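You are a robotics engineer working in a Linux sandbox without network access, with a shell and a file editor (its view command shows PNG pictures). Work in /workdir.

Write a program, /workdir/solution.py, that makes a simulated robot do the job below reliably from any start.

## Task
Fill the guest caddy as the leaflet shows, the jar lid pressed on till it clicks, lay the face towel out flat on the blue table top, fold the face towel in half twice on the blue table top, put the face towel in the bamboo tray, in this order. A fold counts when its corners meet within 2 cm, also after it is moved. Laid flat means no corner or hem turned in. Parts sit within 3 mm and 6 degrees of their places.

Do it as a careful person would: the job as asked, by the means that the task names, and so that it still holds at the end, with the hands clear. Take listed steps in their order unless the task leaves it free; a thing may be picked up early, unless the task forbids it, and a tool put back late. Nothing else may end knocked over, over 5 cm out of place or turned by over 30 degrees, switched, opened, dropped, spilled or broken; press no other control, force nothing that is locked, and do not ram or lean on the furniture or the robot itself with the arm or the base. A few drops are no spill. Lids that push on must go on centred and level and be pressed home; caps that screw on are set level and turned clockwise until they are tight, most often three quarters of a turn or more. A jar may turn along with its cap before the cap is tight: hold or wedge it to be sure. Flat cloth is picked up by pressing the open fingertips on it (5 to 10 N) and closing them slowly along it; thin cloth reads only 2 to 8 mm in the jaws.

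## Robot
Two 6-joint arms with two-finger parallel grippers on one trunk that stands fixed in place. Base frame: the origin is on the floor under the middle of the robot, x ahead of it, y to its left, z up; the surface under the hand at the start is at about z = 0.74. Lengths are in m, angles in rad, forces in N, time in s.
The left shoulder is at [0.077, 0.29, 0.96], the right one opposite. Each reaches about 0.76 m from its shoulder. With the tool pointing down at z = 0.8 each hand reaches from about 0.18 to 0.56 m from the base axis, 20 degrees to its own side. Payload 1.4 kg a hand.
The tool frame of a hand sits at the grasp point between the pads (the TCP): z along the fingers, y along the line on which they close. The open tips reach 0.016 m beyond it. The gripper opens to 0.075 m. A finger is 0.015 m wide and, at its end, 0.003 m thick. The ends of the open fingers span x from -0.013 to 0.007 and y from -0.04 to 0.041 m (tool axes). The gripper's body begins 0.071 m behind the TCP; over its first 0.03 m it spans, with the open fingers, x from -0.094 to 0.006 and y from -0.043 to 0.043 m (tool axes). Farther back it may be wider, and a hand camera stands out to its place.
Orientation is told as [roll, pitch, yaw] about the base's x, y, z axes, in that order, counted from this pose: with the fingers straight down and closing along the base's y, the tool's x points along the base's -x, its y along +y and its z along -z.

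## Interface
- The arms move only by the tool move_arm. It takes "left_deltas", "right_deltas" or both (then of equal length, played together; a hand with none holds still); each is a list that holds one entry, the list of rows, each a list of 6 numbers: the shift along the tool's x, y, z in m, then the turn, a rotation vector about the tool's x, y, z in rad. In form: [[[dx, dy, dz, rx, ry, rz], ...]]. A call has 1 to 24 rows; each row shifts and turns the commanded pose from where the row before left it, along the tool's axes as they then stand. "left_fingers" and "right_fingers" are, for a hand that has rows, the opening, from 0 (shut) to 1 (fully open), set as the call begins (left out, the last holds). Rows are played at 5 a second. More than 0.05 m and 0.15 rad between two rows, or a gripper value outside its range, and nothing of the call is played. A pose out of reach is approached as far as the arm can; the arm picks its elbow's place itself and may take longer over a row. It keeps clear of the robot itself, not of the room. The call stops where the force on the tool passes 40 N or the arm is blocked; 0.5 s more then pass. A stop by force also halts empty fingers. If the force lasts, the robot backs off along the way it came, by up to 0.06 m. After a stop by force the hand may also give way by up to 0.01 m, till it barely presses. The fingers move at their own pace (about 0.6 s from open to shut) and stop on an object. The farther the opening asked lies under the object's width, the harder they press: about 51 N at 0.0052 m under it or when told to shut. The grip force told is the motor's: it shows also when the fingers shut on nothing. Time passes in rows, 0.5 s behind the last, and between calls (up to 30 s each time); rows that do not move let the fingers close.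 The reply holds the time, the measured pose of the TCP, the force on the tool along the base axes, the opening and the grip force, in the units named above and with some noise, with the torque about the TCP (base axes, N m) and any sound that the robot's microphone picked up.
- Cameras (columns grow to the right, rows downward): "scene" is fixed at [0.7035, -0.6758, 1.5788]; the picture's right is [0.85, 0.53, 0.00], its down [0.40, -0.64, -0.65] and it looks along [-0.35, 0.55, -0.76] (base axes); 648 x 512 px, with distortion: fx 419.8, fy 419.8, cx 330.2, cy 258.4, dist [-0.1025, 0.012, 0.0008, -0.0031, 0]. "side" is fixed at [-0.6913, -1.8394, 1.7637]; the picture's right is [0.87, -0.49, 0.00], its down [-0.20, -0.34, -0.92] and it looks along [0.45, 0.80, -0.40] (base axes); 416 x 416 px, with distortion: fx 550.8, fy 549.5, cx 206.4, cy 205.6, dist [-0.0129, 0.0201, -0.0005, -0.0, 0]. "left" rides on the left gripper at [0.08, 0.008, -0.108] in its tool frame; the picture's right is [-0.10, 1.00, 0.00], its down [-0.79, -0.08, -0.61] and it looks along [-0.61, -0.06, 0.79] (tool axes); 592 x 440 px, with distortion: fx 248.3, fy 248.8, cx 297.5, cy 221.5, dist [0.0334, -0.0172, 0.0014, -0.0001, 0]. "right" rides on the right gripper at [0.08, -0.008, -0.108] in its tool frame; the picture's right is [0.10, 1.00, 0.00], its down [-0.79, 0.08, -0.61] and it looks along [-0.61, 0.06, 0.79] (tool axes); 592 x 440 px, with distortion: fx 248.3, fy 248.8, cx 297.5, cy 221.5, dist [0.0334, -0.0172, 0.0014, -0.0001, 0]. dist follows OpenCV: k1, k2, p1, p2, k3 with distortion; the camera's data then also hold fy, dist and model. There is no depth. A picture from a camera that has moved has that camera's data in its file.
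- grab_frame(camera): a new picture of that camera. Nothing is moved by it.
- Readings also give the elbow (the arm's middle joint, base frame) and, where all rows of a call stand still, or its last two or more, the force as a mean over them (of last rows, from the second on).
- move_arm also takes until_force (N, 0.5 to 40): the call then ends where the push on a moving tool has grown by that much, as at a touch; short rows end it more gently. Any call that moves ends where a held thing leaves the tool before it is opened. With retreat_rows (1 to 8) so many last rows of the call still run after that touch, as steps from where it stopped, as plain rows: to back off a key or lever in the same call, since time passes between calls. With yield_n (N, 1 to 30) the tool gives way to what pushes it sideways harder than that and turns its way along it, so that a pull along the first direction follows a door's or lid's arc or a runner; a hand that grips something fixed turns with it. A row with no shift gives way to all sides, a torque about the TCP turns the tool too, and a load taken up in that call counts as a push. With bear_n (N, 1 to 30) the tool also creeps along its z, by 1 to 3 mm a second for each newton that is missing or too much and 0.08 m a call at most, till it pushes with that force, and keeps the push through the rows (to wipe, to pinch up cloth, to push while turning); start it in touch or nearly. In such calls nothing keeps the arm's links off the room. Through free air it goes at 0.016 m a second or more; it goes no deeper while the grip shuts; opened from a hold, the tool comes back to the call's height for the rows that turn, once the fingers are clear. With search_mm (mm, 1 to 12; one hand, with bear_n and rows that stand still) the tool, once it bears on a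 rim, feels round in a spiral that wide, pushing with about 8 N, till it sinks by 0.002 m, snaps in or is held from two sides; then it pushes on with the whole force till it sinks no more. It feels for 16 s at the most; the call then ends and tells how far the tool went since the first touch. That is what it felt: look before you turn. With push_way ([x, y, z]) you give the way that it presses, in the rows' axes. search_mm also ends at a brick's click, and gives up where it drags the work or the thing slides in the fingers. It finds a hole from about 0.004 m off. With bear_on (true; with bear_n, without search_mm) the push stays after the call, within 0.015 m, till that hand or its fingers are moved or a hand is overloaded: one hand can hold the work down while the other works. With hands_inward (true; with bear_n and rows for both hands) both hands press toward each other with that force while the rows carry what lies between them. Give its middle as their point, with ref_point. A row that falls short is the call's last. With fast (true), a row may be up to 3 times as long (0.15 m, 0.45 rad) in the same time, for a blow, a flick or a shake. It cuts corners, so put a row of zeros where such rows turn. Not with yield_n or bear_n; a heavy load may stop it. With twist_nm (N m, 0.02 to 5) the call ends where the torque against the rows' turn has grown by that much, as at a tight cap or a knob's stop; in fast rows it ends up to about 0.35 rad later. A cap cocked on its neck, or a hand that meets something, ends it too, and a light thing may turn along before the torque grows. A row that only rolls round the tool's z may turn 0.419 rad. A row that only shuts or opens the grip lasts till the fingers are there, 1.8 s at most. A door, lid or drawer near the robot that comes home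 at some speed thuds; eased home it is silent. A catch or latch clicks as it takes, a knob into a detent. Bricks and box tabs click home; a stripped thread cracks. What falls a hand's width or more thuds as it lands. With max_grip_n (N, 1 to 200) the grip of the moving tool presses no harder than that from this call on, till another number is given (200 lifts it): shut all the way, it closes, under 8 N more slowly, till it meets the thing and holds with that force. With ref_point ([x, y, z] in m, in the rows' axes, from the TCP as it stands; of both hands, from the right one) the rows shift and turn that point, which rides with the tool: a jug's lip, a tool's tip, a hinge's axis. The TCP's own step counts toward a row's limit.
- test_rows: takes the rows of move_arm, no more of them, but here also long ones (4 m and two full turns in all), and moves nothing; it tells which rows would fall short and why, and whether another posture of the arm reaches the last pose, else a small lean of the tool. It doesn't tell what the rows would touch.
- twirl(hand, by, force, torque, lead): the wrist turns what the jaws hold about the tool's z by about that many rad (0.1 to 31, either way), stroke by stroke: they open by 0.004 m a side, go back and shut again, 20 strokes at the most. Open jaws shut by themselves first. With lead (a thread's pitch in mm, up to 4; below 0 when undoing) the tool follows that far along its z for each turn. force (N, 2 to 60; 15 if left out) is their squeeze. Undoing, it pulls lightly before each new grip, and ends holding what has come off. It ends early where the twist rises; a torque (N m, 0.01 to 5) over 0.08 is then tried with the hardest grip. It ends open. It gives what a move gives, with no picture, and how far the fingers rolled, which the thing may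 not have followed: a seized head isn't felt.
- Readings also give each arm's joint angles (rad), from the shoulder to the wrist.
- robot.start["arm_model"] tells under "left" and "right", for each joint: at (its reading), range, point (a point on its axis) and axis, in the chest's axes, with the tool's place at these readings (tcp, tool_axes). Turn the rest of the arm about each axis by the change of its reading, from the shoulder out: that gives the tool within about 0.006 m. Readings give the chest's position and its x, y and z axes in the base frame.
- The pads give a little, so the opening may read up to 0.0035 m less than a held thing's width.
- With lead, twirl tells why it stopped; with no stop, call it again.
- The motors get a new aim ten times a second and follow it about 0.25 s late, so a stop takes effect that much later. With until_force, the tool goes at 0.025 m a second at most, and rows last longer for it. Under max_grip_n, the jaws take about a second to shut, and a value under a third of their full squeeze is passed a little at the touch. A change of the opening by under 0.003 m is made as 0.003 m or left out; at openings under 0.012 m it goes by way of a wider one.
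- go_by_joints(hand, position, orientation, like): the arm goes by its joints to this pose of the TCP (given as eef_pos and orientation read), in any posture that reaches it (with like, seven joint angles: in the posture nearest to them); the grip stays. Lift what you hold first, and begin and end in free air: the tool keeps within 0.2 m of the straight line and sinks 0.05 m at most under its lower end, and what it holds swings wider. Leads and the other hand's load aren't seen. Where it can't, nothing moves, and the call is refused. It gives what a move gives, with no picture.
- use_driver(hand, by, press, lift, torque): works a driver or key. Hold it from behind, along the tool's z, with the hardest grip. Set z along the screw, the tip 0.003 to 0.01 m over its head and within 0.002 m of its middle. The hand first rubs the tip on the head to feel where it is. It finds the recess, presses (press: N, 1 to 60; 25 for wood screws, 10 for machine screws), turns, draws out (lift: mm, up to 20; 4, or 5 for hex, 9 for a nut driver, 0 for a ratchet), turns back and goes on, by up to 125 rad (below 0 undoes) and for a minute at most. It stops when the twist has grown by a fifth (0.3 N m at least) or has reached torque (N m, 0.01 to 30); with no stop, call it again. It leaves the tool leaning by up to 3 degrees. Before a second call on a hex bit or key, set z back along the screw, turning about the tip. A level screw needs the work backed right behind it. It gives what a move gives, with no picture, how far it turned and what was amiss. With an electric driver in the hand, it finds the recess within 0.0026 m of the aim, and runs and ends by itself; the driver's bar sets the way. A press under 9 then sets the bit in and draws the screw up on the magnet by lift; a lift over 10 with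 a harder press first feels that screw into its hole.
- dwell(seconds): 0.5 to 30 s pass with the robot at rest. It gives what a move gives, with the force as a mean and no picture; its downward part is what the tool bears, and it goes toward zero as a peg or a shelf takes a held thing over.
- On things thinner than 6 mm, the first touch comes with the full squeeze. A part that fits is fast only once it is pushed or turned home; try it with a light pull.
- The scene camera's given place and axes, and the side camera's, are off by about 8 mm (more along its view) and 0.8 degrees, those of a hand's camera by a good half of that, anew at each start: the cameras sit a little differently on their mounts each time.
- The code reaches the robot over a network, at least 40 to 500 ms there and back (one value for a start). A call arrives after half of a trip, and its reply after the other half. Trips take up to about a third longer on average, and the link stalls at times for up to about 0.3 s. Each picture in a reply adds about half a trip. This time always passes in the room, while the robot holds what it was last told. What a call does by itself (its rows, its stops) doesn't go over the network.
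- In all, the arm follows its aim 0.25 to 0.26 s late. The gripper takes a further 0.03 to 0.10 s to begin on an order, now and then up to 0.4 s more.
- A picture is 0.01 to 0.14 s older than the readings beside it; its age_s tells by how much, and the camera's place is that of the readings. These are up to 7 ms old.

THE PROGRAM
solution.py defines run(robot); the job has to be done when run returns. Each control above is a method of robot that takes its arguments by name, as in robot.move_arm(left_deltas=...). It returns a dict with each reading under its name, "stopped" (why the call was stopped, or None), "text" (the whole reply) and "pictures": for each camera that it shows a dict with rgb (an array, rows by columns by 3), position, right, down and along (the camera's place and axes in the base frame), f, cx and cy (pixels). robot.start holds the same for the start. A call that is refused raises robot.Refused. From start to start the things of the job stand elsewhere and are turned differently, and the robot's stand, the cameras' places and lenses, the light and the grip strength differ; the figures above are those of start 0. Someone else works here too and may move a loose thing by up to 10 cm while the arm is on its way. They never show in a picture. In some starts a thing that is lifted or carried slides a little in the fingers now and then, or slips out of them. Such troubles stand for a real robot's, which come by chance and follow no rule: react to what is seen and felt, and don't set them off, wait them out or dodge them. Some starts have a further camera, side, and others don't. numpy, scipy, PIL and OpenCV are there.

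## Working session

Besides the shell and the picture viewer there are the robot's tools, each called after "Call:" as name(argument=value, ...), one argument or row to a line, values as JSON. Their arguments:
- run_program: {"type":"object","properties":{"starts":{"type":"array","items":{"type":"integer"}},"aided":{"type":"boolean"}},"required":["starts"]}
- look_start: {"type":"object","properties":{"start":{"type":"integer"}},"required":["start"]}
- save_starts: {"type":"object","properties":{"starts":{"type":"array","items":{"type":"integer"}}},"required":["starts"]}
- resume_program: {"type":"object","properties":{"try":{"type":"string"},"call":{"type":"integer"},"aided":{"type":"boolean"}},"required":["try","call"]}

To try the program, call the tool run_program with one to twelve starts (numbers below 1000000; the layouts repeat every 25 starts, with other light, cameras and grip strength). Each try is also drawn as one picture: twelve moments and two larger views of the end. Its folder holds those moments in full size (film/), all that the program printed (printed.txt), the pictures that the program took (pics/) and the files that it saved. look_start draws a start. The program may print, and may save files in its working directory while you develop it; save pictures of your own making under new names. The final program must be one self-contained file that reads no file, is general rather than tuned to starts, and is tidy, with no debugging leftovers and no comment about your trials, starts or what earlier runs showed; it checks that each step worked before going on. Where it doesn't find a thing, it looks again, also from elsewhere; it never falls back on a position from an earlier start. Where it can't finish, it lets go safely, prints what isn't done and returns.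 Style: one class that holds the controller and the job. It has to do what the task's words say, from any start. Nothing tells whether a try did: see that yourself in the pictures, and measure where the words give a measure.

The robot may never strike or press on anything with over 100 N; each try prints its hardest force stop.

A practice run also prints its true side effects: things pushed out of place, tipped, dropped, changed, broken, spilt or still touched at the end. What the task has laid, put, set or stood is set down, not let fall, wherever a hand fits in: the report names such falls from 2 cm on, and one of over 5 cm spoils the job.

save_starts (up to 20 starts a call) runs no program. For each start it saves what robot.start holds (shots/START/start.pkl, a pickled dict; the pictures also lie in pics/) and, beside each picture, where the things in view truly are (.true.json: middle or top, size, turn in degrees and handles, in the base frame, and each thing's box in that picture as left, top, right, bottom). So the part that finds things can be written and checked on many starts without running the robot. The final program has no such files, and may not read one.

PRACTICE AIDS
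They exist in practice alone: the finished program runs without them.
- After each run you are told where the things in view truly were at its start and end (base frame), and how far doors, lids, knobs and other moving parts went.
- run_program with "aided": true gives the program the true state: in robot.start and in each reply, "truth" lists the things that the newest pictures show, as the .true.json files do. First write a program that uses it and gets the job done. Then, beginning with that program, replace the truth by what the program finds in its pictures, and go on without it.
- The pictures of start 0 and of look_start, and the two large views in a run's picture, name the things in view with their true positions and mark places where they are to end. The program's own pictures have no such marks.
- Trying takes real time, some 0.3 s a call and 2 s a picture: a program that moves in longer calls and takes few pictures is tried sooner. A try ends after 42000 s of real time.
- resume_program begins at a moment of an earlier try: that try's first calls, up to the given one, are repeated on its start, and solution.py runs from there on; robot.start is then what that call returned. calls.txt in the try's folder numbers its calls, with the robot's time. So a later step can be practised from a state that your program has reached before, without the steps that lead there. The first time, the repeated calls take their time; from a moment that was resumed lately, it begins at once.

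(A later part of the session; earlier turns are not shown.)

```bash
cd /workdir && cat src/30_vision.py src/35_cloth.py src/37_body.py
```

```text
# ---------------------------------------------------------------------------- pictures

def make_view(picture):
    """A picture with its lens and its camera's place; axes holds right, down and along as rows."""
    axes = np.array([picture["right"], picture["down"], picture["along"]], float)
    matrix = np.array([[picture["f"], 0.0, picture["cx"]],
                       [0.0, picture.get("fy", picture["f"]), picture["cy"]], [0.0, 0.0, 1.0]])
    return Record(rgb=np.asarray(picture["rgb"], np.float32), matrix=matrix,
                  dist=np.array(picture.get("dist", np.zeros(5)), float),
                  place=np.array(picture["position"], float), axes=rot(rotvec(axes)), masks={})


def project(view, points):
    local = (points - view.place) @ view.axes.T
    depth = np.maximum(local[..., 2], 1e-3)
    x, y = local[..., 0] / depth, local[..., 1] / depth
    k1, k2, p1, p2, k3 = view.dist
    r2 = np.minimum(x * x + y * y, 2.6)
    radial = 1 + r2 * (k1 + r2 * (k2 + r2 * k3))
    xy = np.stack([x * radial + 2 * p1 * x * y + p2 * (r2 + 2 * x * x),
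                   y * radial + 2 * p2 * x * y + p1 * (r2 + 2 * y * y)], -1)
    return np.clip(xy, -8, 8) * np.diag(view.matrix)[:2] + view.matrix[:2, 2]


def on_plane(view, pixels, z):
    """Where the rays through the pixels meet the level z."""
    xy = cv2.undistortPoints(np.array(pixels, float).reshape(-1, 1, 2), view.matrix, view.dist)
    rays = np.column_stack([xy[:, 0], np.ones(len(xy))]) @ view.axes
    return view.place + rays * ((z - view.place[2]) / np.minimum(rays[:, 2:], -1e-3))


def sample(image, pixels, outside=0.0):
    """The image at the given places, an array of shape (n, 2) or (n, m, 2)."""
    pixels = np.asarray(pixels, np.float32)
    grid = pixels.reshape(len(pixels), -1, 2)
    values = cv2.remap(image, grid[..., 0], grid[..., 1], cv2.INTER_LINEAR,
                       borderMode=cv2.BORDER_CONSTANT, borderValue=(outside,) * 3)
    return values.reshape(pixels.shape[:-1] + image.shape[2:])


def in_picture(view, pixels, border=3):
    size = np.array(view.rgb.shape[1::-1])
    return ((pixels >= border) & (pixels < size - border)).all(-1)


def table_colour(view):
    """The colour of the table top in this picture, or None where too little of it shows."""
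    grid = np.mgrid[0.3:0.6:0.006, -0.45:0.5:0.006].reshape(2, -1).T
    pixels = project(view, np.column_stack([grid, np.full(len(grid), TABLE)]))
    pixels = pixels[in_picture(view, pixels)]
    if len(pixels) < 300:
        return None
    colours = sample(cv2.blur(view.rgb, (3, 3)), pixels) + 4
    chroma = np.log(colours[:, [0, 2]] / colours[:, [1]])
    bluish = (chroma[:, 1] - chroma[:, 0] > -0.08) & (chroma[:, 0] > -0.35) \
        & (chroma[:, 0] < 0.12) & (chroma[:, 1] < 0.25) & (colours[:, 1] > 75)
    if bluish.sum() < max(250, 0.3 * len(pixels)):
        return None
    middle = np.median(chroma[bluish], 0)
    return np.median(colours[bluish & (norm(chroma - middle) < 0.06)], 0)


def balance(view, table):
    """Gives the view its colours as counted from the table's, and marks what is dark grey."""
    logs = np.log((cv2.GaussianBlur(view.rgb, (0, 0), 0.9) + 4) / table.astype(np.float32))
    view.red, view.blue = logs[..., 0] - logs[..., 1], logs[..., 2] - logs[..., 1]
    view.light = logs[..., 1]
    grey = (np.abs(view.red - 0.1) < 0.2) & (np.abs(view.blue + 0.12) < 0.22)
    dark = (grey & (view.light < -0.75)).astype(np.uint8)
    view.dark = cv2.morphologyEx(dark, cv2.MORPH_OPEN, np.ones((3, 3), np.uint8))


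def colour_mask(view, colours):
    """How well each pixel agrees with one of the colours, from 0 to 1."""
    for colour in colours:
        if colour not in view.masks:
            red, blue, red_spread, blue_spread = COLOURS[colour]
            redder = view.red - red
            if colour in ("wood", "towel"):
                redder[(view.rgb[..., 0] > 248) & (redder < 0)] = 0.0
            far = (redder / red_spread) ** 2 + ((view.blue - blue) / blue_spread) ** 2
            view.masks[colour] = ((1 - view.dark) / (1 + far ** 3)).astype(np.float32)
    return np.maximum.reduce([view.masks[colour] for colour in colours])


def draw_bodies(canvas, view, bodies, p, axes, corner=(0, 0)):
    for body in bodies:
        hull = cv2.convexHull((project(view, body @ axes.T + p) - corner).astype(np.float32))
        cv2.fillConvexPoly(canvas, np.round(hull * 8).astype(np.int32), 1, shift=3)


def hidden_by(view, things, grow=3):
    """Mask of the hand and of the things, each given as (name, place, axes)."""
    canvas = view.own.copy()
    for name, p, axes in things:
        draw_bodies(canvas, view, SHAPES[name].bodies, p, axes)
    return cv2.dilate(canvas, np.ones((2 * grow + 1,) * 2, np.uint8))


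def overlap(view, name, mask, hidden, p, axes):
    """How well the thing at this pose covers the mask (1 at best), and how much of it shows."""
    pixels = project(view, np.vstack(SHAPES[name].bodies) @ axes.T + p)
    low, high = np.floor(pixels.min(0)).astype(int) - 6, np.ceil(pixels.max(0)).astype(int) + 7
    first, last = np.maximum(low, 0), np.minimum(high, mask.shape[::-1])
    if (last - first < 8).any():
        return -1.0, 0.0
    canvas = np.zeros((last - first)[::-1], np.uint8)
    draw_bodies(canvas, view, SHAPES[name].bodies, p, axes, first)
    window = np.s_[first[1]:last[1], first[0]:last[0]]
    free = 1 - hidden[window]
    inside = (canvas & free).astype(bool)
    around = (cv2.dilate(canvas, np.ones((9, 9), np.uint8)) & free).astype(bool) & ~inside
    area = cv2.contourArea(cv2.convexHull(pixels.astype(np.float32)))
    shown = inside.sum() / max(area, canvas.sum(), 1.0)
    if shown < 0.3 or around.sum() < 10:
        return -1.0, shown
    return float(mask[window][inside].mean() - mask[window][around].mean()), shown


def locate(view, name, seeds, hidden, z=TABLE):
    """The upright pose near one of the seeds (x, y, yaw) at which the thing fits best."""
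    mask = colour_mask(view, SHAPES[name].colours)
    lever = SHAPES[name].size[:2].max()
    moves = np.diag([1.0, 1.0, 1.0 / lever])[:3 if SHAPES[name].period else 2]

    def score(pose):
        value, shown = overlap(view, name, mask, hidden, at(pose, z), yawed(pose[2]))
        return value - 0.3 * max(0.0, 0.8 - shown)

    def climb(value, pose, steps):
        for step in steps:
            for _ in range(8):
                tries = [pose + sign * step * move for move in moves for sign in (1, -1)]
                values = [score(other) for other in tries]
                if max(values) <= value:
                    break
                value, pose = max(values), tries[int(np.argmax(values))]
        return value, pose

    found = sorted(((score(seed), seed) for seed in np.array(seeds, float)), key=lambda f: -f[0])
    found = [climb(*f, (0.012, 0.006)) for f in found[:4] if f[0] > -0.9]
    if not found:
        return None
    value, pose = climb(*max(found, key=lambda f: f[0]), (0.003, 0.0015))
    return Record(p=at(pose, z), axes=yawed(pose[2]), score=value)


def blob_seeds(view, name, hidden, allowed):
    """Poses worth trying for a thing: the thick spots of its colour at allowed places."""
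    model = SHAPES[name]
    mask = (colour_mask(view, model.colours[:1]) > 0.5) & (hidden == 0)
    mask = cv2.morphologyEx(mask.astype(np.uint8), cv2.MORPH_OPEN, np.ones((3, 3), np.uint8))
    count, _, stats, middles = cv2.connectedComponentsWithStats(mask)
    pixels = [middles[i] for i in range(1, count) if stats[i, cv2.CC_STAT_AREA] > 25]
    depth = cv2.distanceTransform(mask, cv2.DIST_L2, 3)
    peaks = np.argwhere((depth > 3) & (depth >= cv2.dilate(depth, np.ones((13, 13)))))[:, ::-1]
    pixels += list(peaks[np.unique(peaks // 8, axis=0, return_index=True)[1]])
    if not pixels:
        return []
    yaws = np.arange(0.0, min(model.period, np.pi), np.pi / 8) if model.period else [0.0]
    places = on_plane(view, pixels, TABLE + model.size[2] / 2)
    return [(x, y, yaw) for x, y, _ in places if allowed(x, y) for yaw in yaws]


def outline(view, name, p, axes):
    """Points on the thing's outline in this view, with the outward way at each in the picture."""
    bodies = [body @ axes.T + p for body in SHAPES[name].bodies]
    flats = [project(view, body).astype(np.float32) for body in bodies]
    orders = [cv2.convexHull(flat, returnPoints=False).ravel() for flat in flats]
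    step = max(0.002, 2.5 * norm(p - view.place) / view.matrix[0, 0])
    points, normals = [], []
    for body, order in zip(bodies, orders):
        where, ways = resampled(body[order], step)
        pixels = project(view, where)
        keep = np.ones(len(where), bool)
        for flat, other in zip(flats, orders):
            if other is not order:
                keep &= [cv2.pointPolygonTest(flat[other], tuple(u), True) < -2 for u in pixels]
        points.append(where[keep])
        normals.append(-turned_left(unit(project(view, where + 1e-4 * ways) - pixels))[keep])
    return np.vstack(points), np.vstack(normals)


def bright_edges(view, name, p, axes):
    """Like outline, for the thing's inner edges; of a recess only the walls that face the view."""
    points, ways = SHAPES[name].edges @ axes.T + p, SHAPES[name].ways @ axes.T
    outward = np.cross(ways, axes[:, 2])
    sight = view.place - points
    facing = (sight * outward).sum(1) > 0.15 * (sight @ axes[:, 2])
    rim = SHAPES[name].edges[:, 2] > SHAPES[name].size[2] - 1e-4
    points, ways = points[facing | rim], ways[facing | rim]
    return points, turned_left(unit(project(view, points + 1e-4 * ways) - project(view, points)))


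def find_edges(view, pixels, normals, span, mask, hidden):
    """How far along each normal the edge lies, and a weight for it.

    With a mask the edge is where that colour ends; without, where the brightness drops.
    """
    steps = np.arange(-span - 3, span + 3.01, 0.5)
    line = pixels[:, None] + steps[:, None] * normals[:, None]
    aside = turned_left(normals)[:, None]
    colours = sum(sample(view.rgb, line + shift * aside) for shift in (-1, 0, 1)) / 3
    drop = (colours[:, 4:-8] + colours[:, 5:-7] - colours[:, 7:-5] - colours[:, 8:-4]) / 2
    if mask is None:
        strength = (drop[..., 0] - 0.3 * drop[..., 2]) / 25
    else:
        share = sample(mask, line)
        ending = np.clip(share[:, :-12] - 0.8 * share[:, 12:], 0, 1)
        strength = ending * norm(drop) / 30 if span <= 3 else share[:, 3:-9] - share[:, 9:-3]
    steps = steps[6:-6]
    best = np.argmax((strength * (1 - 0.3 * (steps / span) ** 2))[:, 1:-1], 1) + 1
    a, b, c = (strength[np.arange(len(best)), best + i] for i in (-1, 0, 1))
    offsets = steps[best] + 0.5 * np.clip(0.5 * (a - c) / np.minimum(a - 2 * b + c, -1e-9), -1, 1)
    found = pixels + offsets[:, None] * normals
    shown = in_picture(view, found) & (sample(hidden, found, 1) == 0)
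    return offsets, np.clip(1.5 * b - 0.15, 0, 1) * shown, shown


def fit_edges(view, edges_at, p, axes, spread, spans, hidden, start=None):
    """Turns and shifts a thing till its edges lie on the picture's.

    edges_at(p, axes, span) lists (points, normals, mask).  spread is the covariance of the turn
    about p and the shift, as known before; start is a nearer pose to begin from.
    """
    prior = np.linalg.inv(spread)
    twist = np.zeros(6) if start is None else \
        np.concatenate([rotvec(start.axes @ axes.T), start.p - p])
    for span in spans:
        here, turned = p + twist[3:], rot(twist[:3]) @ axes
        groups = []
        for points, normals, mask in edges_at(here, turned, span):
            if len(points):
                pixels = project(view, points)
                moved = [np.cross(e, points - here) for e in np.eye(3)] + list(np.eye(3))
                slope = np.column_stack([
                    ((project(view, points + 1e-5 * m) - pixels) * normals).sum(1) / 1e-5
                    for m in moved])
                groups.append((slope, *find_edges(view, pixels, normals, span, mask, hidden)))
        slope, offsets, weights, shown = (np.concatenate(g) for g in zip(*groups))
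        step, noise = np.zeros(6), 0.8 + 0.35 * (span - 2)
        for scale in (1.0, 0.6, 0.4, 0.3, 0.3):
            trust = weights / (1 + ((offsets - slope @ step) / (scale * span)) ** 2) ** 2
            information = prior + slope.T @ (slope * trust[:, None]) / noise ** 2
            step = np.linalg.solve(information,
                                   slope.T @ (trust * offsets) / noise ** 2 - prior @ twist)
        twist = twist + step
    agree = (weights > 0.2) & (np.abs(offsets - slope @ step) < 0.8)
    return Record(p=p + twist[3:], axes=rot(twist[:3]) @ axes, twist=twist,
                  spread=np.linalg.inv(information), count=int(agree.sum()),
                  share=agree.sum() / max(shown.sum(), 1))


def fit_thing(view, name, p, axes, spread, hidden, start=None, spans=(7, 4, 3, 2, 2)):
    mask = colour_mask(view, SHAPES[name].colours)

    def edges_at(here, turned, span):
        if len(SHAPES[name].edges) and span <= 3:
            return [(*bright_edges(view, name, here, turned), None)]
        return [(*outline(view, name, here, turned), mask)]

    return fit_edges(view, edges_at, p, axes, spread, spans, hidden, start)


def fit_fingers(view, tcp, axes, spread):
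    """The pose of the open hand as its own camera sees it."""
    mask = cv2.GaussianBlur(view.dark.astype(np.float32), (0, 0), 0.7)
    fingers = [resampled(line, 0.0012, closed=False)
               for line in (FINGER_LINE, FINGER_LINE[::-1] * [1, -1, 1])]
    where, ways = (np.vstack(part) for part in zip(*fingers))

    def edges_at(here, turned, span):
        points = where @ turned.T + here
        along = project(view, points + 1e-4 * ways @ turned.T) - project(view, points)
        return [(points, turned_left(unit(along)), mask)]

    return fit_edges(view, edges_at, tcp, axes, spread, (22, 14, 8, 4, 3, 2, 2),
                     np.zeros_like(view.dark))


# ---------------------------------------------------------------------------- cloth

TOWEL = 0.30            # length of a hem
CLOTH = TABLE + 0.004   # level of a single layer
PLAN = np.moveaxis(np.mgrid[0.08:0.9:0.001, -0.7:0.5:0.001], 0, -1)


def plan_map(views, images, z):
    """The views' images laid on the level z and blended, and where any view shows that level."""
    coarse = np.dstack([PLAN[2::5, 2::5], np.full_like(PLAN[2::5, 2::5, 0], z)])
    total, weight = np.zeros((2,) + PLAN.shape[:2], np.float32)
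    for view, image in zip(views, images):
        pixels, far = (cv2.resize(values.astype(np.float32), PLAN.shape[1::-1])
                       for values in (project(view, coarse), norm(coarse - view.place)))
        shown = 1 - cv2.dilate(view.own, np.ones((7, 7), np.uint8)).astype(np.float32)
        shown[:2] = shown[-2:] = shown[:, :2] = shown[:, -2:] = 0.0
        trust = sample(shown, pixels) / far ** 8
        total += trust * sample(image.astype(np.float32), pixels)
        weight += trust
    return total / np.maximum(weight, 1e-6), weight > 0


def straight_edge(before, after):
    """The ends of the longest straight line at which one map gives way to the other along x."""
    change = cv2.blur(np.roll(before, 5, 0) * np.roll(after, -5, 0), (3, 5))[:, ::4]
    points = PLAN[:, ::4][(change > 0.4) & (change == maximum_filter1d(change, 15, 0))]
    best = points[:0]
    for yaw in np.arange(-0.6, 0.6, 0.01):
        across = points @ yawed(yaw)[:2, 0]
        counts, limits = np.histogram(across, np.arange(-0.3, 1.2, 0.004))
        mine = points[np.abs(across - limits[np.argmax(counts[1:] + counts[:-1]) + 1]) < 0.005]
        best = max(best, mine, key=len)
    if len(best) < 25:
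        return None
    middle, way = line_through(best[np.argsort(best[:, 1])])
    return middle + np.percentile((best - middle) @ way, [2, 98])[:, None] * way


def cloth_outline(views, z=CLOTH):
    """The towel's outline on the table, anticlockwise and a point a millimetre, or None.

    seen tells for each point whether the views show what lies beyond it.
    """
    images = [np.clip(-view.blue / 0.9, 0, 1)
              * (cv2.dilate(colour_mask(view, ["towel"]), np.ones((5, 5), np.uint8)) > 0.5)
              for view in views]
    share, known = plan_map(views, images, z)
    mask = cv2.GaussianBlur(share, (0, 0), 1.0) > 0.5
    mask = cv2.morphologyEx(mask.astype(np.uint8), cv2.MORPH_OPEN, np.ones((3, 3), np.uint8))
    contours = cv2.findContours(mask, cv2.RETR_EXTERNAL, cv2.CHAIN_APPROX_NONE)[0]
    contour = max(contours, key=cv2.contourArea, default=None)
    if contour is None or cv2.contourArea(contour) < 1500:
        return None
    points = PLAN[0, 0] + 0.001 * gaussian_filter1d(contour[:, 0, ::-1].astype(float), 1.5, axis=0,
                                                    mode="wrap")
    area = cv2.contourArea(points.astype(np.float32), oriented=True)
    points = resampled(points if area > 0 else points[::-1], 0.001)[0]
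    known = cv2.erode(known.astype(np.uint8), np.ones((9, 9), np.uint8))
    i, j = np.round((points - PLAN[0, 0]) / 0.001).astype(int).T
    return Record(points=points, seen=known[i, j] > 0, area=abs(area), middle=points.mean(0))


def line_through(points):
    """A point on the line that fits the points best, and its way from the first to the last."""
    middle = points.mean(0)
    way = np.linalg.svd(points - middle, full_matrices=False)[2][0]
    return middle, way * np.sign(way @ (points[-1] - points[0]))


def crossing(line, other):
    (p, way), (q, other_way) = line, other
    normal = turned_left(other_way)
    return p + way * ((q - p) @ normal) / (way @ normal)


def bends(cloth, arm=18):
    """How far the outline turns to the left at each point, judged over arm millimetres."""
    ahead = np.roll(cloth.points, -arm, 0) - cloth.points
    behind = cloth.points - np.roll(cloth.points, arm, 0)
    return np.arctan2((turned_left(behind) * ahead).sum(1), (behind * ahead).sum(1))


def cloth_corners(cloth):
    """The outline's sharp corners in their order, each with the way that leads into the cloth."""
    turn, corners = bends(cloth), []
    for i in np.flatnonzero((turn > 0.7) & (turn == maximum_filter1d(turn, 31, mode="wrap"))):
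        around = np.arange(i - 30, i + 31) % len(turn)
        if cloth.seen[around[18:-18]].all():
            points = cloth.points[around]
            inward = unit(unit(points[0] - points[30]) + unit(points[-1] - points[30]))
            corners.append(Record(index=i, xy=points[30], inward=inward, turn=turn[i]))
    return corners


def hems(cloth):
    """Pairs of corners that may be the ends of a hem, the likeliest first."""
    corners, turn, found = cloth_corners(cloth), bends(cloth), []
    for a, b in permutations(corners, 2):
        between = np.arange(a.index, a.index + (b.index - a.index) % len(turn)) % len(turn)
        inner = turn[between[20:-20]]
        if abs(0.001 * len(between) - TOWEL) < 0.07:
            doubt = (abs(0.001 * len(between) - TOWEL + 0.005) / 0.025
                     + 2 * max(0.0, inner.max() - 0.6) + 3 * max(0.0, -inner.min() - 0.3)
                     + sum(2 * max(0.0, 1.25 - end.turn) for end in (a, b)))
            found.append(Record(ends=(a, b), doubt=doubt))
    return sorted(found, key=lambda hem: hem.doubt)


def quadrangle(cloth):
    """The four straight sides that fit the outline: their corners in order, and for each corner
    how far the cloth stays away from it; misfit is how far the outline strays from the sides."""
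    points = cloth.points
    corners = cv2.boxPoints(cv2.minAreaRect((points * 1000).astype(np.float32))) / 1000.0
    corners = corners[np.argsort([heading(corner - cloth.middle) for corner in corners])]
    for _ in range(3):
        ways = np.roll(corners, -1, 0) - corners
        along = ((points[:, None] - corners) * ways).sum(-1) / norm(ways) ** 2
        off = np.abs(((points[:, None] - corners) * turned_left(unit(ways))).sum(-1))
        sides = []
        for i in range(4):
            mine = (off.argmin(1) == i) & (np.abs(along[:, i] - 0.5) < 0.42) & cloth.seen
            if mine.sum() < 30:
                return None
            sides.append(line_through(points[mine]))
        corners = np.array([crossing(sides[i - 1], sides[i]) for i in range(4)])
    return Record(corners=corners, sides=norm(np.roll(corners, -1, 0) - corners),
                  missing=norm(points[:, None] - corners).min(0),
                  misfit=off.min(1)[cloth.seen].max())


# ---------------------------------------------------------------------------- keeping clear

TIP = np.array([0.001, 0.0, 0.016])   # middle of the fingers' ends, in the tool frame


def block(x, y, z, step=0.018):
    """Points all over a box, given by its ranges."""
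    lines = [np.linspace(low, high, int((high - low) / step) + 2) for low, high in (x, y, z)]
    return np.array(list(product(*lines)))


HAND_BODY = np.vstack([
    block((-0.094, 0.007), (-0.046, 0.046), (-0.1, -0.06)),
    block((-0.076, -0.012), (-0.032, 0.032), (-0.22, -0.1), 0.03),
    block((0.055, 0.105), (-0.03, 0.03), (-0.145, -0.088)),
    block((0.0, 0.055), (-0.012, 0.012), (-0.145, -0.115))])
# Cuts through a finger: z, how far its front stands out along -x, and its thickness.
FINGER_CUTS = [(0.016, 0.006, 0.003), (0.008, 0.014, 0.0045), (-0.004, 0.026, 0.007),
               (-0.014, 0.037, 0.011), (-0.024, 0.048, 0.015), (-0.035, 0.062, 0.025),
               (-0.045, 0.075, 0.035), (-0.06, 0.094, 0.035)]
FINGER = np.vstack([block((-front, 0.008), (0.0, thick), (z, z), 0.01)
                    for z, front, thick in FINGER_CUTS])


def hand_points(p, axes, opening):
    finger = FINGER + [0.0, opening / 2, 0.0]
    return np.vstack([HAND_BODY, finger, finger * [1, -1, 1]]) @ axes.T + p


def hand_mask(view, opening):
    """Where the view's own hand hides the room."""
    canvas, level = np.zeros_like(view.dark), FINGER[:, 2]
    pieces = [FINGER[(level <= low[0]) & (level >= high[0])] + [0.0, opening / 2, 0.0]
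              for low, high in zip(FINGER_CUTS, FINGER_CUTS[1:])]
    draw_bodies(canvas, view, pieces + [piece * [1, -1, 1] for piece in pieces]
                + [block((-0.094, 0.007), (-0.075, 0.075), (-0.1, -0.06), 0.2)],
                view.tcp, view.tool)
    thick = cv2.morphologyEx(view.dark, cv2.MORPH_OPEN, np.ones((25, 25), np.uint8))
    thick[:len(thick) // 2] = 0
    return (cv2.dilate(canvas, np.ones((13, 13), np.uint8)) & view.dark
            | cv2.erode(canvas, np.ones((9, 9), np.uint8)) | thick)


def solid(p, axes, size, corner=0.0):
    """A box with rounded upright edges; p is the middle of its foot, size as for a shape."""
    return Record(middle=p + axes[:, 2] * size[2] / 2, axes=axes, corner=corner,
                  half=np.array([size[0] - corner, size[1] - corner, size[2] / 2]))


def solid_of(name, thing):
    size = SHAPES[name].size
    return solid(thing.p, thing.axes, size, 0.0 if SHAPES[name].period else size[0])


def gap(points, solids):
    """The least distance from the points to the solids; below zero inside one."""
    least = np.inf
    for box in solids:
        out = np.abs((points - box.middle) @ box.axes) - box.half
        aside = norm(np.maximum(out[:, :2], 0)) + np.minimum(out[:, :2].max(1), 0) - box.corner
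        out = np.column_stack([aside, out[:, 2]])
        least = min(least, (norm(np.maximum(out, 0)) + np.minimum(out.max(1), 0)).min())
    return least


STAND = solid(np.array([0.0, 0.0, 0.81]), np.eye(3), (0.16, 0.46, 0.075))
TRUNK = solid(np.array([0.0, 0.0, 0.81]), np.eye(3), (0.06, 0.06, 0.8))


def leaflet_solid(ends):
    """The leaflet, which leans back from a lower edge of which this much was seen."""
    length, way = norm(ends[1] - ends[0]), unit(ends[1] - ends[0])
    axes = yawed(heading(way) - np.pi / 2) @ rot([0.0, 0.63, 0.0])
    return solid(at(ends.mean(0), TABLE) + 0.03 * axes[:, 0], axes,
                 (0.03, max(length / 2, 0.42 - length / 2) + 0.005, 0.33))


def tip_at(xy, z, axes):
    """The pose that puts the fingers' ends at a place."""
    return at(xy, z) - axes @ TIP, axes


def raised(pose, height):
    return pose[0] + height * UP, pose[1]
```

```bash
cd /workdir && for f in dev/harness.py dev/lib.py dev/pics.py dev/xc.py dev/xt.py dev/x2.py dev/x3.py dev/build.sh; do echo "### $f"; cat $f; done
```

```text
### dev/harness.py


# ============================================================================ DEV HARNESS
import pickle, time, traceback, inspect
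np.set_printoptions(precision=3, suppress=True, linewidth=200)
_LOG = open('log.txt', 'w')
_T = [0.0, 0]
def log(*a):
    print('[%d %.0f]' % (_T[1], _T[0]), *a, file=_LOG, flush=True)
class Tap:
    def __init__(s, robot):
        s.r = robot; s.start = robot.start; s.Refused = robot.Refused; s.calls = []; s.truth = robot.start.get('truth')
    def __getattr__(s, name):
        f = getattr(s.r, name)
        def call(**kw):
            t0 = time.process_time()
            r = f(**kw)
            _T[1] += 1; _T[0] = r.get('time_s', _T[0])
            if r.get('truth'): s.truth = r['truth']
            rr = dict(r)
            if r.get('pictures'):
                rr['pictures'] = {c: {**p, 'rgb': cv2.imencode('.png', np.ascontiguousarray(p['rgb']))[1]} for c, p in r['pictures'].items()}
            s.calls.append((name, kw, rr))
            if r.get('stopped'): log('STOP', r['stopped'])
            for line in r['text'].split('\n'):
                if 'sound' in line or 'click' in line or 'thud' in line or 'search' in line or 'felt' in line: log('TEXT', line[:300])
            return r
        return call
    def thing(s, name):
        return next((t for t in s.truth or [] if t['name'] == name), None)
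def tapped(main):
    def run(robot):
        tap = Tap(robot)
        try:
            main(tap)
        except Exception:
            log(traceback.format_exc()); print(traceback.format_exc()[-600:])
        pickle.dump(dict(start=robot.start, calls=tap.calls), open('log.pkl', 'wb'))
    return run
### dev/lib.py
import glob,sys,pickle,json,os,time
sys.path.insert(0,'/workdir/dev')
open('/tmp/all.py','w').write(''.join(open(_f).read() for _f in sorted(glob.glob('/workdir/src/*.py'))))
exec(compile(open('/tmp/all.py').read(),'/tmp/all.py','exec'))
from cam import load, truth
from montage import montage
np.set_printoptions(precision=2,suppress=True,linewidth=200)
NAMES={'soap dish':'dish','guest soap':'soap','balm jar':'jar','jar lid':'lid','lotion bottle':'bottle','tooth mug':'mug','guest caddy':'caddy','bamboo tray':'tray','leaflet':'leaflet'}
def rpy(o): return Rotation.from_euler('xyz',o).as_matrix()@DOWN
def bgr(v): return np.ascontiguousarray(np.clip(v['rgb'] if isinstance(v,dict) else v.rgb,0,255).astype(np.uint8)[...,::-1])
def true_pose(t):
    return np.array([t['centre'][0],t['centre'][1],t['foot_top_z'][0]]),yawed(np.radians(t['yaw']+90))
def big(v,s=3): return cv2.resize(bgr(v),None,fx=s,fy=s,interpolation=cv2.INTER_CUBIC)
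def dots(o,uv,s=3,col=(0,0,255),r=1):
    for a in np.reshape(uv,(-1,2)):
        if np.abs(a).max()<5000: cv2.circle(o,tuple(((a+0.5)*s-0.5).round().astype(int).tolist()),r,col,-1)

def log(*a): print(*a)
def run_log(r):
    D=pickle.load(open(glob.glob(f'/workdir/runs/{r}/log.pkl')[0],'rb'))
    for n,kw,rr in D['calls']:
        for p in (rr.get('pictures') or {}).values(): p['rgb']=cv2.imdecode(p['rgb'],1)
    return D
class Fake:
    def __init__(s,start): s.start=start
    def grab_frame(s,camera): return s.r
def replay(r,upto=None):
    "yields (call number, job, view, reply) for each hand picture"
    D=run_log(r); rb=Fake(D['start']); J=GuestCaddyJob(rb)
    for i,(n,kw,rr) in enumerate(D['calls'][:upto]):
        if n=='grab_frame':
            if kw['camera'] in HANDS: rb.r=rr; yield i+1,J,J.look(kw['camera']),rr
        elif 'left_eef_pos' in rr: J.reading=rr
def top(views,c,half=0.25,z=0.744,s=1000):
    g=np.moveaxis(np.mgrid[c[0]+half:c[0]-half:-1/s,c[1]+half:c[1]-half:-1/s],0,-1)
    ims=[sample(v.rgb,project(v,np.dstack([g,np.full(g.shape[:2],z)]))) for v in views]
    o=np.ascontiguousarray(np.max(ims,0).astype(np.uint8)[...,::-1])
    return o,(lambda p:((np.array(c[:2])+half-np.array(p)[...,:2])*s)[...,::-1])
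def towel_truth(rr): return next((t for t in rr.get('truth') or [] if t['name']=='face towel'),None)
def draw_cloth(views,cl,t=None,half=0.22):
    o,px=top(views,cl.middle,half)
    dots(o,px(cl.points[cl.seen][::4]),1,(0,255,0),0); dots(o,px(cl.points[~cl.seen][::4]),1,(0,0,255),1)
    for c in cloth_corners(cl):
        cv2.line(o,tuple(px(c.xy).astype(int).tolist()),tuple(px(c.xy+.03*c.inward).astype(int).tolist()),(255,0,0),2)
    for k,h in enumerate(hems(cl)[:2]):
        a,b=[px(e.xy).astype(int) for e in h.ends]; cv2.line(o,tuple(a.tolist()),tuple(b.tolist()),(255,0,255),2-k); cv2.putText(o,'%.1f'%h.doubt,tuple(((a+b)//2).tolist()),0,.5,(0,0,0),2)
    if t:
        for i,c in enumerate(t['own_corners']): dots(o,px(c),1,(0,0,255),3); cv2.putText(o,str(i),tuple((px(c)+4).astype(int).tolist()),0,.5,(0,0,255),1)
    return o
def layout(s):
    T={}
    for k in (s%25+25,s%25):
        if k<40: T.update(truth(k))
    return T
### dev/pics.py
# usage: pics.py run cols scale crop(x0,y0,x1,y1 or -) call numbers (my own count) or run:number
from lib import *
r,cols,sc,crop=sys.argv[1:5]; crop=None if crop=='-' else [int(x) for x in crop.split(',')]
ims=[];labs=[];C={}
for n in sys.argv[5:]:
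    rr,n=(n.split(':') if ':' in n else (r,n))
    if rr not in C: C[rr]=run_log(rr)['calls']
    n=int(n); n=n-1 if n>0 else n
    for c,p in C[rr][n][2]['pictures'].items(): ims.append(bgr(p)); labs.append(f'{rr} {n+1} {c}')
montage(ims,int(cols),'view/a.png',float(sc),crop,labs)
### dev/xc.py

LAYOUTS = [[0.434, -0.104], [0.511, -0.2], [0.47, -0.12], [0.388, 0.011], [0.434, -0.043], [0.608, -0.051], [0.525, -0.006], [0.444, -0.266], [0.443, -0.217], [0.541, -0.078], [0.447, -0.08], [0.531, -0.16], [0.514, -0.058], [0.496, -0.106], [0.551, -0.247], [0.419, 0.001], [0.409, -0.005], [0.491, -0.131], [0.497, -0.147], [0.562, -0.273], [0.35, -0.113], [0.568, -0.045], [0.512, -0.163], [0.404, -0.139], [0.57, -0.198]]
def layout_of(robot):
    m = np.array(robot.thing('face towel')['centre'][:2])
    return int(np.argmin(norm(np.array(LAYOUTS) - m)))
def viewpoint(target, distance, yaw, pitch):
    axes = tool_axes(yaw, pitch)
    return np.array(target) - axes @ (distance * np.array([-0.3, 0.0, 0.95]) + [0.08, 0.0, -0.108]), axes
def calib(J):
    V = []
    J.move({'left': [(np.array([0.38, 0.26, 1.0]), tool_axes(0, 0.25))], 'right': [(np.array([0.27, -0.36, 1.02]), tool_axes(0, 0.05))]})
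    V += [J.look(h) for h in HANDS]
    c, t = J.things['caddy'].p, J.things['tray'].p
    def vp(h, name, yaw):
        th = J.things[name]
        return J.vantage(h, th.p + ring(*SHAPES[name].size[:2], 0, 0.02, 4) @ th.axes.T, (yaw, yaw * 0.7, yaw * 1.3, 0.3 * yaw)) or J.rest_pose(h)
    for a, b in [(0.6, -0.6), (-0.6, 0.7)]:
        J.move({'left': [vp('left', 'caddy', a)], 'right': [vp('right', 'tray', b)]})
        V += [J.look(h) for h in HANDS]
    J.move({'left': [(np.array([0.24, 0.44, 1.0]), tool_axes(0, 0.0))], 'right': [vp('right', 'caddy', 0.8)]})
    V += [J.look(h) for h in HANDS]
    for v in V: J.place_camera(v)
    log([v.landmarks for v in V], J.see_room(V))
def tw(J, tag, cams=()):
    for c in cams: J.robot.grab_frame(camera=c)
    t = J.robot.thing('face towel')
    if t is None: return log(tag, 'no truth')
    c = np.array(t['own_corners'])
    log(tag, 'open', t['lies_open'], 'top', t['top_z'], (c * 1000).round().astype(int).tolist(), 'sides', norm(c - np.roll(c, 1, 0)), 'jaws', [J.reading[h + '_opening'] for h in HANDS])
    return c
### dev/xt.py

def see_towel(J, around, tag):
    views = []
    pts = np.column_stack([around, np.full(len(around), TABLE)])
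    J.move({'left': [J.rest_pose('left')], 'right': [J.vantage('right', pts) or viewpoint(pts.mean(0), 0.42, 0.3, 0.3)]}, fingers={h: OPENING for h in HANDS})
    views.append(J.look('right'))
    cl = cloth_outline(views)
    if not cl.seen.all():
        J.move({'right': [J.rest_pose('right')], 'left': [J.vantage('left', pts) or viewpoint(pts.mean(0), 0.42, -0.3, 0.3)]})
        views.append(J.look('left')); cl = cloth_outline(views)
    q = quadrangle(cl)
    tw(J, tag); log('  views', len(views), 'seen', cl.seen.mean(), 'area', round(cl.area, 4), q and (q.corners.ravel(), q.sides, q.missing, round(q.misfit, 4)))
    return cl, q
def plan_pinch(J, hand, xy, ways, opening):
    opts = []
    for k, way in enumerate(ways):
        for flip in (0, np.pi):
            yaw = wrap(heading(way) - np.pi / 2 + flip)
            for pitch in (0.0, 0.15, 0.3, 0.45, 0.6, 0.75, -0.2):
                opts.append((k * 1.0 + abs(pitch) + 0.2 * abs(wrap(yaw - J.bearing(hand, xy))), yaw, pitch, k))
    for _, yaw, pitch, k in sorted(opts):
        pose = tip_at(xy, CLOTH, tool_axes(yaw, pitch))
        if gap(hand_points(*pose, opening), J.solids()) > 0.008 and J.reaches(hand, pose, raised(pose, 0.06)):
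            log('  plan', hand, 'yaw %.2f pitch %.2f way %d' % (yaw, pitch, k)); return pose
    log('NO PLAN', hand, xy)
def pinch(J, poses, opening, press=7.0):
    J.move({h: [raised(p, 0.13), raised(p, 0.045)] for h, p in poses.items()}, fingers={h: opening for h in poses})
    J.move({h: [p] for h, p in poses.items()}, step=0.012, press=press, rest=1)
    for h in poses:
        p, a = J.pose(h); log('  pinch', h, 'err', p - poses[h][0], 'F', J.force(h))
    J.grip({h: 0.0 for h in poses}, rows=3, max_grip_n=50)
    J.move({h: [raised(p, 0.02)] for h, p in poses.items()}, step=0.01)
    log('  shut', [(J.reading[h + '_opening'], J.reading[h + '_finger_force']) for h in poses])
def natural(J, hand, xy, z, yaw=None):
    for pitch in np.arange(0.0, 1.1, 0.1):
        for y in ([yaw] if yaw is not None else [0.5 * J.bearing(hand, xy), -SIDE[hand] * 0.9, -SIDE[hand] * 1.4]):
            pose = tip_at(xy, z, tool_axes(y, pitch))
            if gap(hand_points(*pose, 0.02), J.solids()) > 0.008 and J.reaches(hand, pose): return pose
    log('NO NATURAL', hand, xy, z); return pose
def let_go(J, hands, away, opening=0.025):
    J.grip({h: opening for h in hands}, rows=2)
    J.move({h: [(J.pose(h)[0] + 0.025 * UP + at(away[h], 0), J.pose(h)[1]), raised(J.pose(h), 0.14)] for h in hands}, step=0.02)
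def fold(J, picks, targets, ways, opening, height, z_end):
    poses = {h: plan_pinch(J, h, picks[h], ways[h], opening) for h in picks}
    pinch(J, poses, opening)
    paths = {}
    for h in picks:
        end = natural(J, h, targets[h], z_end)
        a0 = poses[h][1]; turn = rotvec(end[1] @ a0.T)
        paths[h] = [tip_at(picks[h] + (targets[h] - picks[h]) * u, CLOTH + (z_end - CLOTH) * u + height * w, rot(turn * min(1, 1.3 * u)) @ a0)
                    for u, w in ((0.08, 0.3), (0.25, 0.75), (0.5, 1.0), (0.75, 0.8), (0.92, 0.4), (1.0, 0.12), (1.0, 0.0))]
    J.move(paths, step=0.02, rest=1)
    for h in picks: log('  put', h, J.pose(h)[0] - paths[h][-1][0])
    tw(J, 'held', ('scene',))
    let_go(J, picks, {h: 0.005 * unit(targets[h] - picks[h]) for h in picks})
### dev/x2.py

def see_towel(J, around, tag):
    views = []
    pts = np.column_stack([around, np.full(len(around), TABLE)])
    J.move({'left': [J.rest_pose('left')], 'right': [J.vantage('right', pts) or viewpoint(pts.mean(0), 0.42, 0.3, 0.3)]}, fingers={h: OPENING for h in HANDS})
    views.append(J.look('right'))
    cl = cloth_outline(views)
    if not cl.seen.all():
        J.move({'right': [J.rest_pose('right')], 'left': [J.vantage('left', pts) or viewpoint(pts.mean(0), 0.42, -0.3, 0.3)]})
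        views.append(J.look('left')); cl = cloth_outline(views)
    q = quadrangle(cl)
    tw(J, tag); log('  views', len(views), 'seen', cl.seen.mean(), 'area', round(cl.area, 4), q and (q.corners.ravel(), q.sides, q.missing, round(q.misfit, 4)))
    return cl, q
def plan_pinch(J, hand, xy, ways, opening):
    opts = []
    for k, way in enumerate(ways):
        for flip in (0, np.pi):
            yaw = wrap(heading(way) - np.pi / 2 + flip)
            for pitch in (0.0, 0.15, 0.3, 0.45, 0.6, 0.75, -0.2):
                opts.append((k * 1.0 + abs(pitch) + 0.2 * abs(wrap(yaw - J.bearing(hand, xy))), yaw, pitch, k))
    for _, yaw, pitch, k in sorted(opts):
        pose = tip_at(xy, CLOTH, tool_axes(yaw, pitch))
        if gap(hand_points(*pose, opening), J.solids()) > 0.008 and J.reaches(hand, pose, raised(pose, 0.06)):
            log('  plan', hand, 'yaw %.2f pitch %.2f way %d' % (yaw, pitch, k)); return pose
    log('NO PLAN', hand, xy)
def pinch(J, poses, opening, press=7.0):
    J.move({h: [raised(p, 0.13), raised(p, 0.045)] for h, p in poses.items()}, fingers={h: opening for h in poses})
    J.move({h: [p] for h, p in poses.items()}, step=0.012, press=press, rest=1)
    for h in poses:
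        p, a = J.pose(h); log('  pinch', h, 'err', p - poses[h][0], 'F', J.force(h))
    J.grip({h: 0.0 for h in poses}, rows=3, max_grip_n=50)
    J.move({h: [raised(p, 0.02)] for h, p in poses.items()}, step=0.01)
    log('  shut', [(J.reading[h + '_opening'], J.reading[h + '_finger_force']) for h in poses])
def natural(J, hand, xy, z, yaw=None):
    for pitch in np.arange(0.0, 1.1, 0.1):
        for y in ([yaw] if yaw is not None else [0.5 * J.bearing(hand, xy), -SIDE[hand] * 0.9, -SIDE[hand] * 1.4]):
            pose = tip_at(xy, z, tool_axes(y, pitch))
            if gap(hand_points(*pose, 0.02), J.solids()) > 0.008 and J.reaches(hand, pose): return pose
    log('NO NATURAL', hand, xy, z); return pose
def let_go(J, hands, away, opening=0.025):
    J.grip({h: opening for h in hands}, rows=2)
    J.move({h: [(J.pose(h)[0] + 0.025 * UP + at(away[h], 0), J.pose(h)[1]), raised(J.pose(h), 0.14)] for h in hands}, step=0.02)
def fold(J, picks, targets, ways, opening, height, z_end):
    poses = {h: plan_pinch(J, h, picks[h], ways[h], opening) for h in picks}
    pinch(J, poses, opening)
    paths = {}
    for h in picks:
        end = natural(J, h, targets[h], z_end)
        a0 = poses[h][1]; turn = rotvec(end[1] @ a0.T)
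        paths[h] = [tip_at(picks[h] + (targets[h] - picks[h]) * u, CLOTH + (z_end - CLOTH) * u + height * w, rot(turn * min(1, 1.3 * u)) @ a0)
                    for u, w in ((0.08, 0.3), (0.25, 0.75), (0.5, 1.0), (0.75, 0.8), (0.92, 0.4), (1.0, 0.12), (1.0, 0.0))]
    J.move(paths, step=0.02, rest=1)
    for h in picks: log('  put', h, J.pose(h)[0] - paths[h][-1][0])
    tw(J, 'held', ('scene',))
    let_go(J, picks, {h: 0.005 * unit(targets[h] - picks[h]) for h in picks})
def main(robot):
    J = GuestCaddyJob(robot)
    n = layout_of(robot); variant = {1: 0, 6: 1, 7: 2, 15: 3}.get(n, 0)
    calib(J)
    mid = np.array(robot.thing('face towel')['centre'][:2])
    cl, _ = see_towel(J, mid + 0.14 * np.array([[1, 1], [1, -1], [-1, 1], [-1, -1]]), 'start')
    hem = hems(cl)[0]; ends = sorted(hem.ends, key=lambda e: -e.xy[1]); log('doubt', hem.doubt)
    J.move({h: [J.rest_pose(h)] for h in HANDS})
    poses = {}
    for h, e in zip(HANDS, ends):
        ways = [e.inward, turned_left(e.inward)][::1 if variant % 2 == 0 else -1]
        poses[h] = plan_pinch(J, h, e.xy + 0.016 * e.inward, ways, 0.04)
    for h in ('right', 'left'): pinch(J, {h: poses[h]}, 0.04)
    tw(J, 'pinched', HANDS)
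    x0 = J.table_front + 0.02; yc = (J.things['caddy'].p[1] - 0.13 + J.things['tray'].p[1] + 0.105) / 2
    def both(path, half, **kw):
        J.move({h: [natural(J, h, (x, yc + SIDE[h] * half), z, 0.0) for x, z in path] for h in HANDS}, **kw)
    J.move({h: [raised(J.pose(h), 0.08)] for h in HANDS})
    both([(x0 + 0.12, 0.98)], 0.12)
    both([(x0 + 0.06, 1.07)], 0.14); tw(J, 'hang', ('scene',))
    both([(x0 - 0.01, 1.06), (x0 - 0.01, 1.035)], 0.142, step=0.02, rest=4); tw(J, 'hang', ('scene',)); log('  sep', J.pose('left')[0] - J.pose('right')[0], J.force('left'), J.force('right'))
    both([(x0 + 0.04, 0.99), (x0 + 0.26, 0.79), (x0 + 0.288, 0.755)], 0.142, step=0.02); tw(J, 'laid', ('scene',))
    let_go(J, HANDS, {h: np.array([0.005, SIDE[h] * 0.005]) for h in HANDS})
    square = np.array([x0 + 0.15, yc]) + 0.16 * np.array([[1, 1], [1, -1], [-1, 1], [-1, -1]])
    cl, q = see_towel(J, square, 'FLAT')
    if q is None or q.sides.min() < 0.27: return
    J.move({h: [J.rest_pose(h)] for h in HANDS})
    C = {(int(np.sign(c[0] - cl.middle[0])), int(np.sign(c[1] - cl.middle[1]))): c for c in q.corners}
    sx = 1 if x0 > 0.26 else -1
    def inset(c, a=0.013): return C[c] + a * unit(C[-c[0], c[1]] - C[c]) + a * unit(C[c[0], -c[1]] - C[c])
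    picks = {h: inset((sx, int(SIDE[h]))) for h in HANDS}; targets = {h: inset((-sx, int(SIDE[h]))) for h in HANDS}
    ways = {}
    for h in HANDS:
        d = unit(cl.middle - picks[h]); w = [d, turned_left(d), np.array([1.0, 0]), np.array([0, 1.0])]
        ways[h] = w[variant:] + w[:variant]
    fold(J, picks, targets, ways, 0.04, 0.09, CLOTH + 0.012)
    cl, q = see_towel(J, square, 'FOLD1')
    J.move({h: [J.rest_pose(h)] for h in HANDS})
    C = {(int(np.sign(c[0] - cl.middle[0])), int(np.sign(c[1] - cl.middle[1]))): c for c in q.corners}
    h = 'left'; a = (C[1, 1] + C[-1, 1]) / 2; b = (C[1, -1] + C[-1, -1]) / 2; d = unit(b - a)
    fold(J, {h: a + 0.012 * d}, {h: b - 0.012 * d}, {h: [d, turned_left(d)]}, 0.05, 0.09, CLOTH + 0.022)
    cl, q = see_towel(J, square, 'FOLD2')
    J.robot.grab_frame(camera='scene')
run = tapped(main)
### dev/x3.py
def main(robot):
    J = GuestCaddyJob(robot)
    n = layout_of(robot); rng = np.random.default_rng(int(robot.start['left_joint angles'][1] * 1000) + n)
    calib(J)
    J.move({'right': [J.rest_pose('right')]})
    h = 'left'
    home = np.array(robot.thing('face towel')['own_corners'])[3, :2]
    for trial in range(12):
        c = np.array(robot.thing('face towel')['own_corners'])[3]
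        J.go(h, J.vantage(h, at(c, 0.74) + 0.04 * np.array([[1, 1, 0], [1, -1, 0], [-1, 1, 0], [-1, -1, 0]]), (-0.6,), 0.26), opening=OPENING)
        v = J.look(h); cl = cloth_outline([v]); cs = cloth_corners(cl)
        e = min(cs, key=lambda e: norm(e.xy - c[:2]))
        ang = rng.choice([0, 0, 45, 90]); inset = rng.choice([0.012, 0.02]); op = rng.choice([0.04, 0.055, 0.075]); press = rng.choice([4, 7]); mode = rng.choice(['g50', 'g50', 'g6', 'bear']); pitch = rng.choice([0.0, 0.0, 0.3, 0.6])
        xy = e.xy + inset * e.inward
        yaws = [wrap(heading(e.inward) + sg * np.radians(ang) - np.pi / 2 + f) for sg in (1, -1) for f in (0, np.pi)]
        pose = None
        for yaw in sorted(yaws, key=lambda y: abs(wrap(y - J.bearing(h, xy)))):
            for pt in (pitch, 0.0, 0.2, 0.4):
                P = tip_at(xy, CLOTH, tool_axes(yaw, pt))
                if pose is None and gap(hand_points(*P, op), J.solids()) > 0.008 and J.reaches(h, P, raised(P, 0.06)): pose = P; pitch = pt
        if pose is None: continue
        J.go(h, raised(pose, 0.1), raised(pose, 0.035), opening=op)
        J.go(h, pose, step=0.012, press=press, rest=1)
        err = J.pose(h)[0] - pose[0]; F = J.force(h)[2]
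        if trial < 4: robot.grab_frame(camera=h)
        t0 = J.reading['time_s']
        if mode == 'g50': J.grip({h: 0.0}, rows=3, max_grip_n=50)
        elif mode == 'g6': J.grip({h: 0.0}, rows=3, max_grip_n=6); J.grip({h: 0.0}, rows=2, max_grip_n=50)
        elif mode == 'bear': J.grip({h: 0.0}, rows=8, max_grip_n=50, bear_n=float(press))
        else:
            for o in (0.75, 0.5, 0.25, 0.0): J.grip({h: o * op}, rows=1, max_grip_n=200)
        o1 = J.reading[h + '_opening']; t1 = J.reading['time_s']
        if trial < 4: robot.grab_frame(camera=h)
        J.go(h, raised(pose, 0.05), step=0.012)
        c2 = np.array(robot.thing('face towel')['own_corners'])[3]; p, a = J.pose(h)
        ok = c2[2] > 0.765
        log('TRIAL', 'ang', ang, 'inset', inset, 'op', op, 'press', press, mode, 'pitch', pitch, '|', 'OK' if ok else 'no', o1, J.reading[h + '_opening'], 'corner', ((c2 - p - a @ TIP) @ a * 1000).round(), 'z0 %.3f' % c[2], 'seen-true', ((e.xy - c[:2]) * 1000).round(), 'turn %.1f' % e.turn, 'dz %.4f F %.1f t %.1f' % (err[2], F, t1 - t0))
        if trial < 4: robot.grab_frame(camera=h)
        if ok:
            home = home - 0.004 * e.inward
            J.go(h, tip_at(home + inset * e.inward, 0.752, pose[1]), step=0.015)
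        let_go(J, [h], {h: np.zeros(2)}, 0.04)
run = tapped(main)
### dev/build.sh
#!/bin/bash
# usage: build.sh [experiment files...]; with none: the clean solution
cd /workdir
if [ $# -eq 0 ]; then cat src/*.py > solution.py; else cat src/*.py dev/harness.py "$@" > solution.py; fi
python -m py_compile solution.py && wc -l solution.py
```

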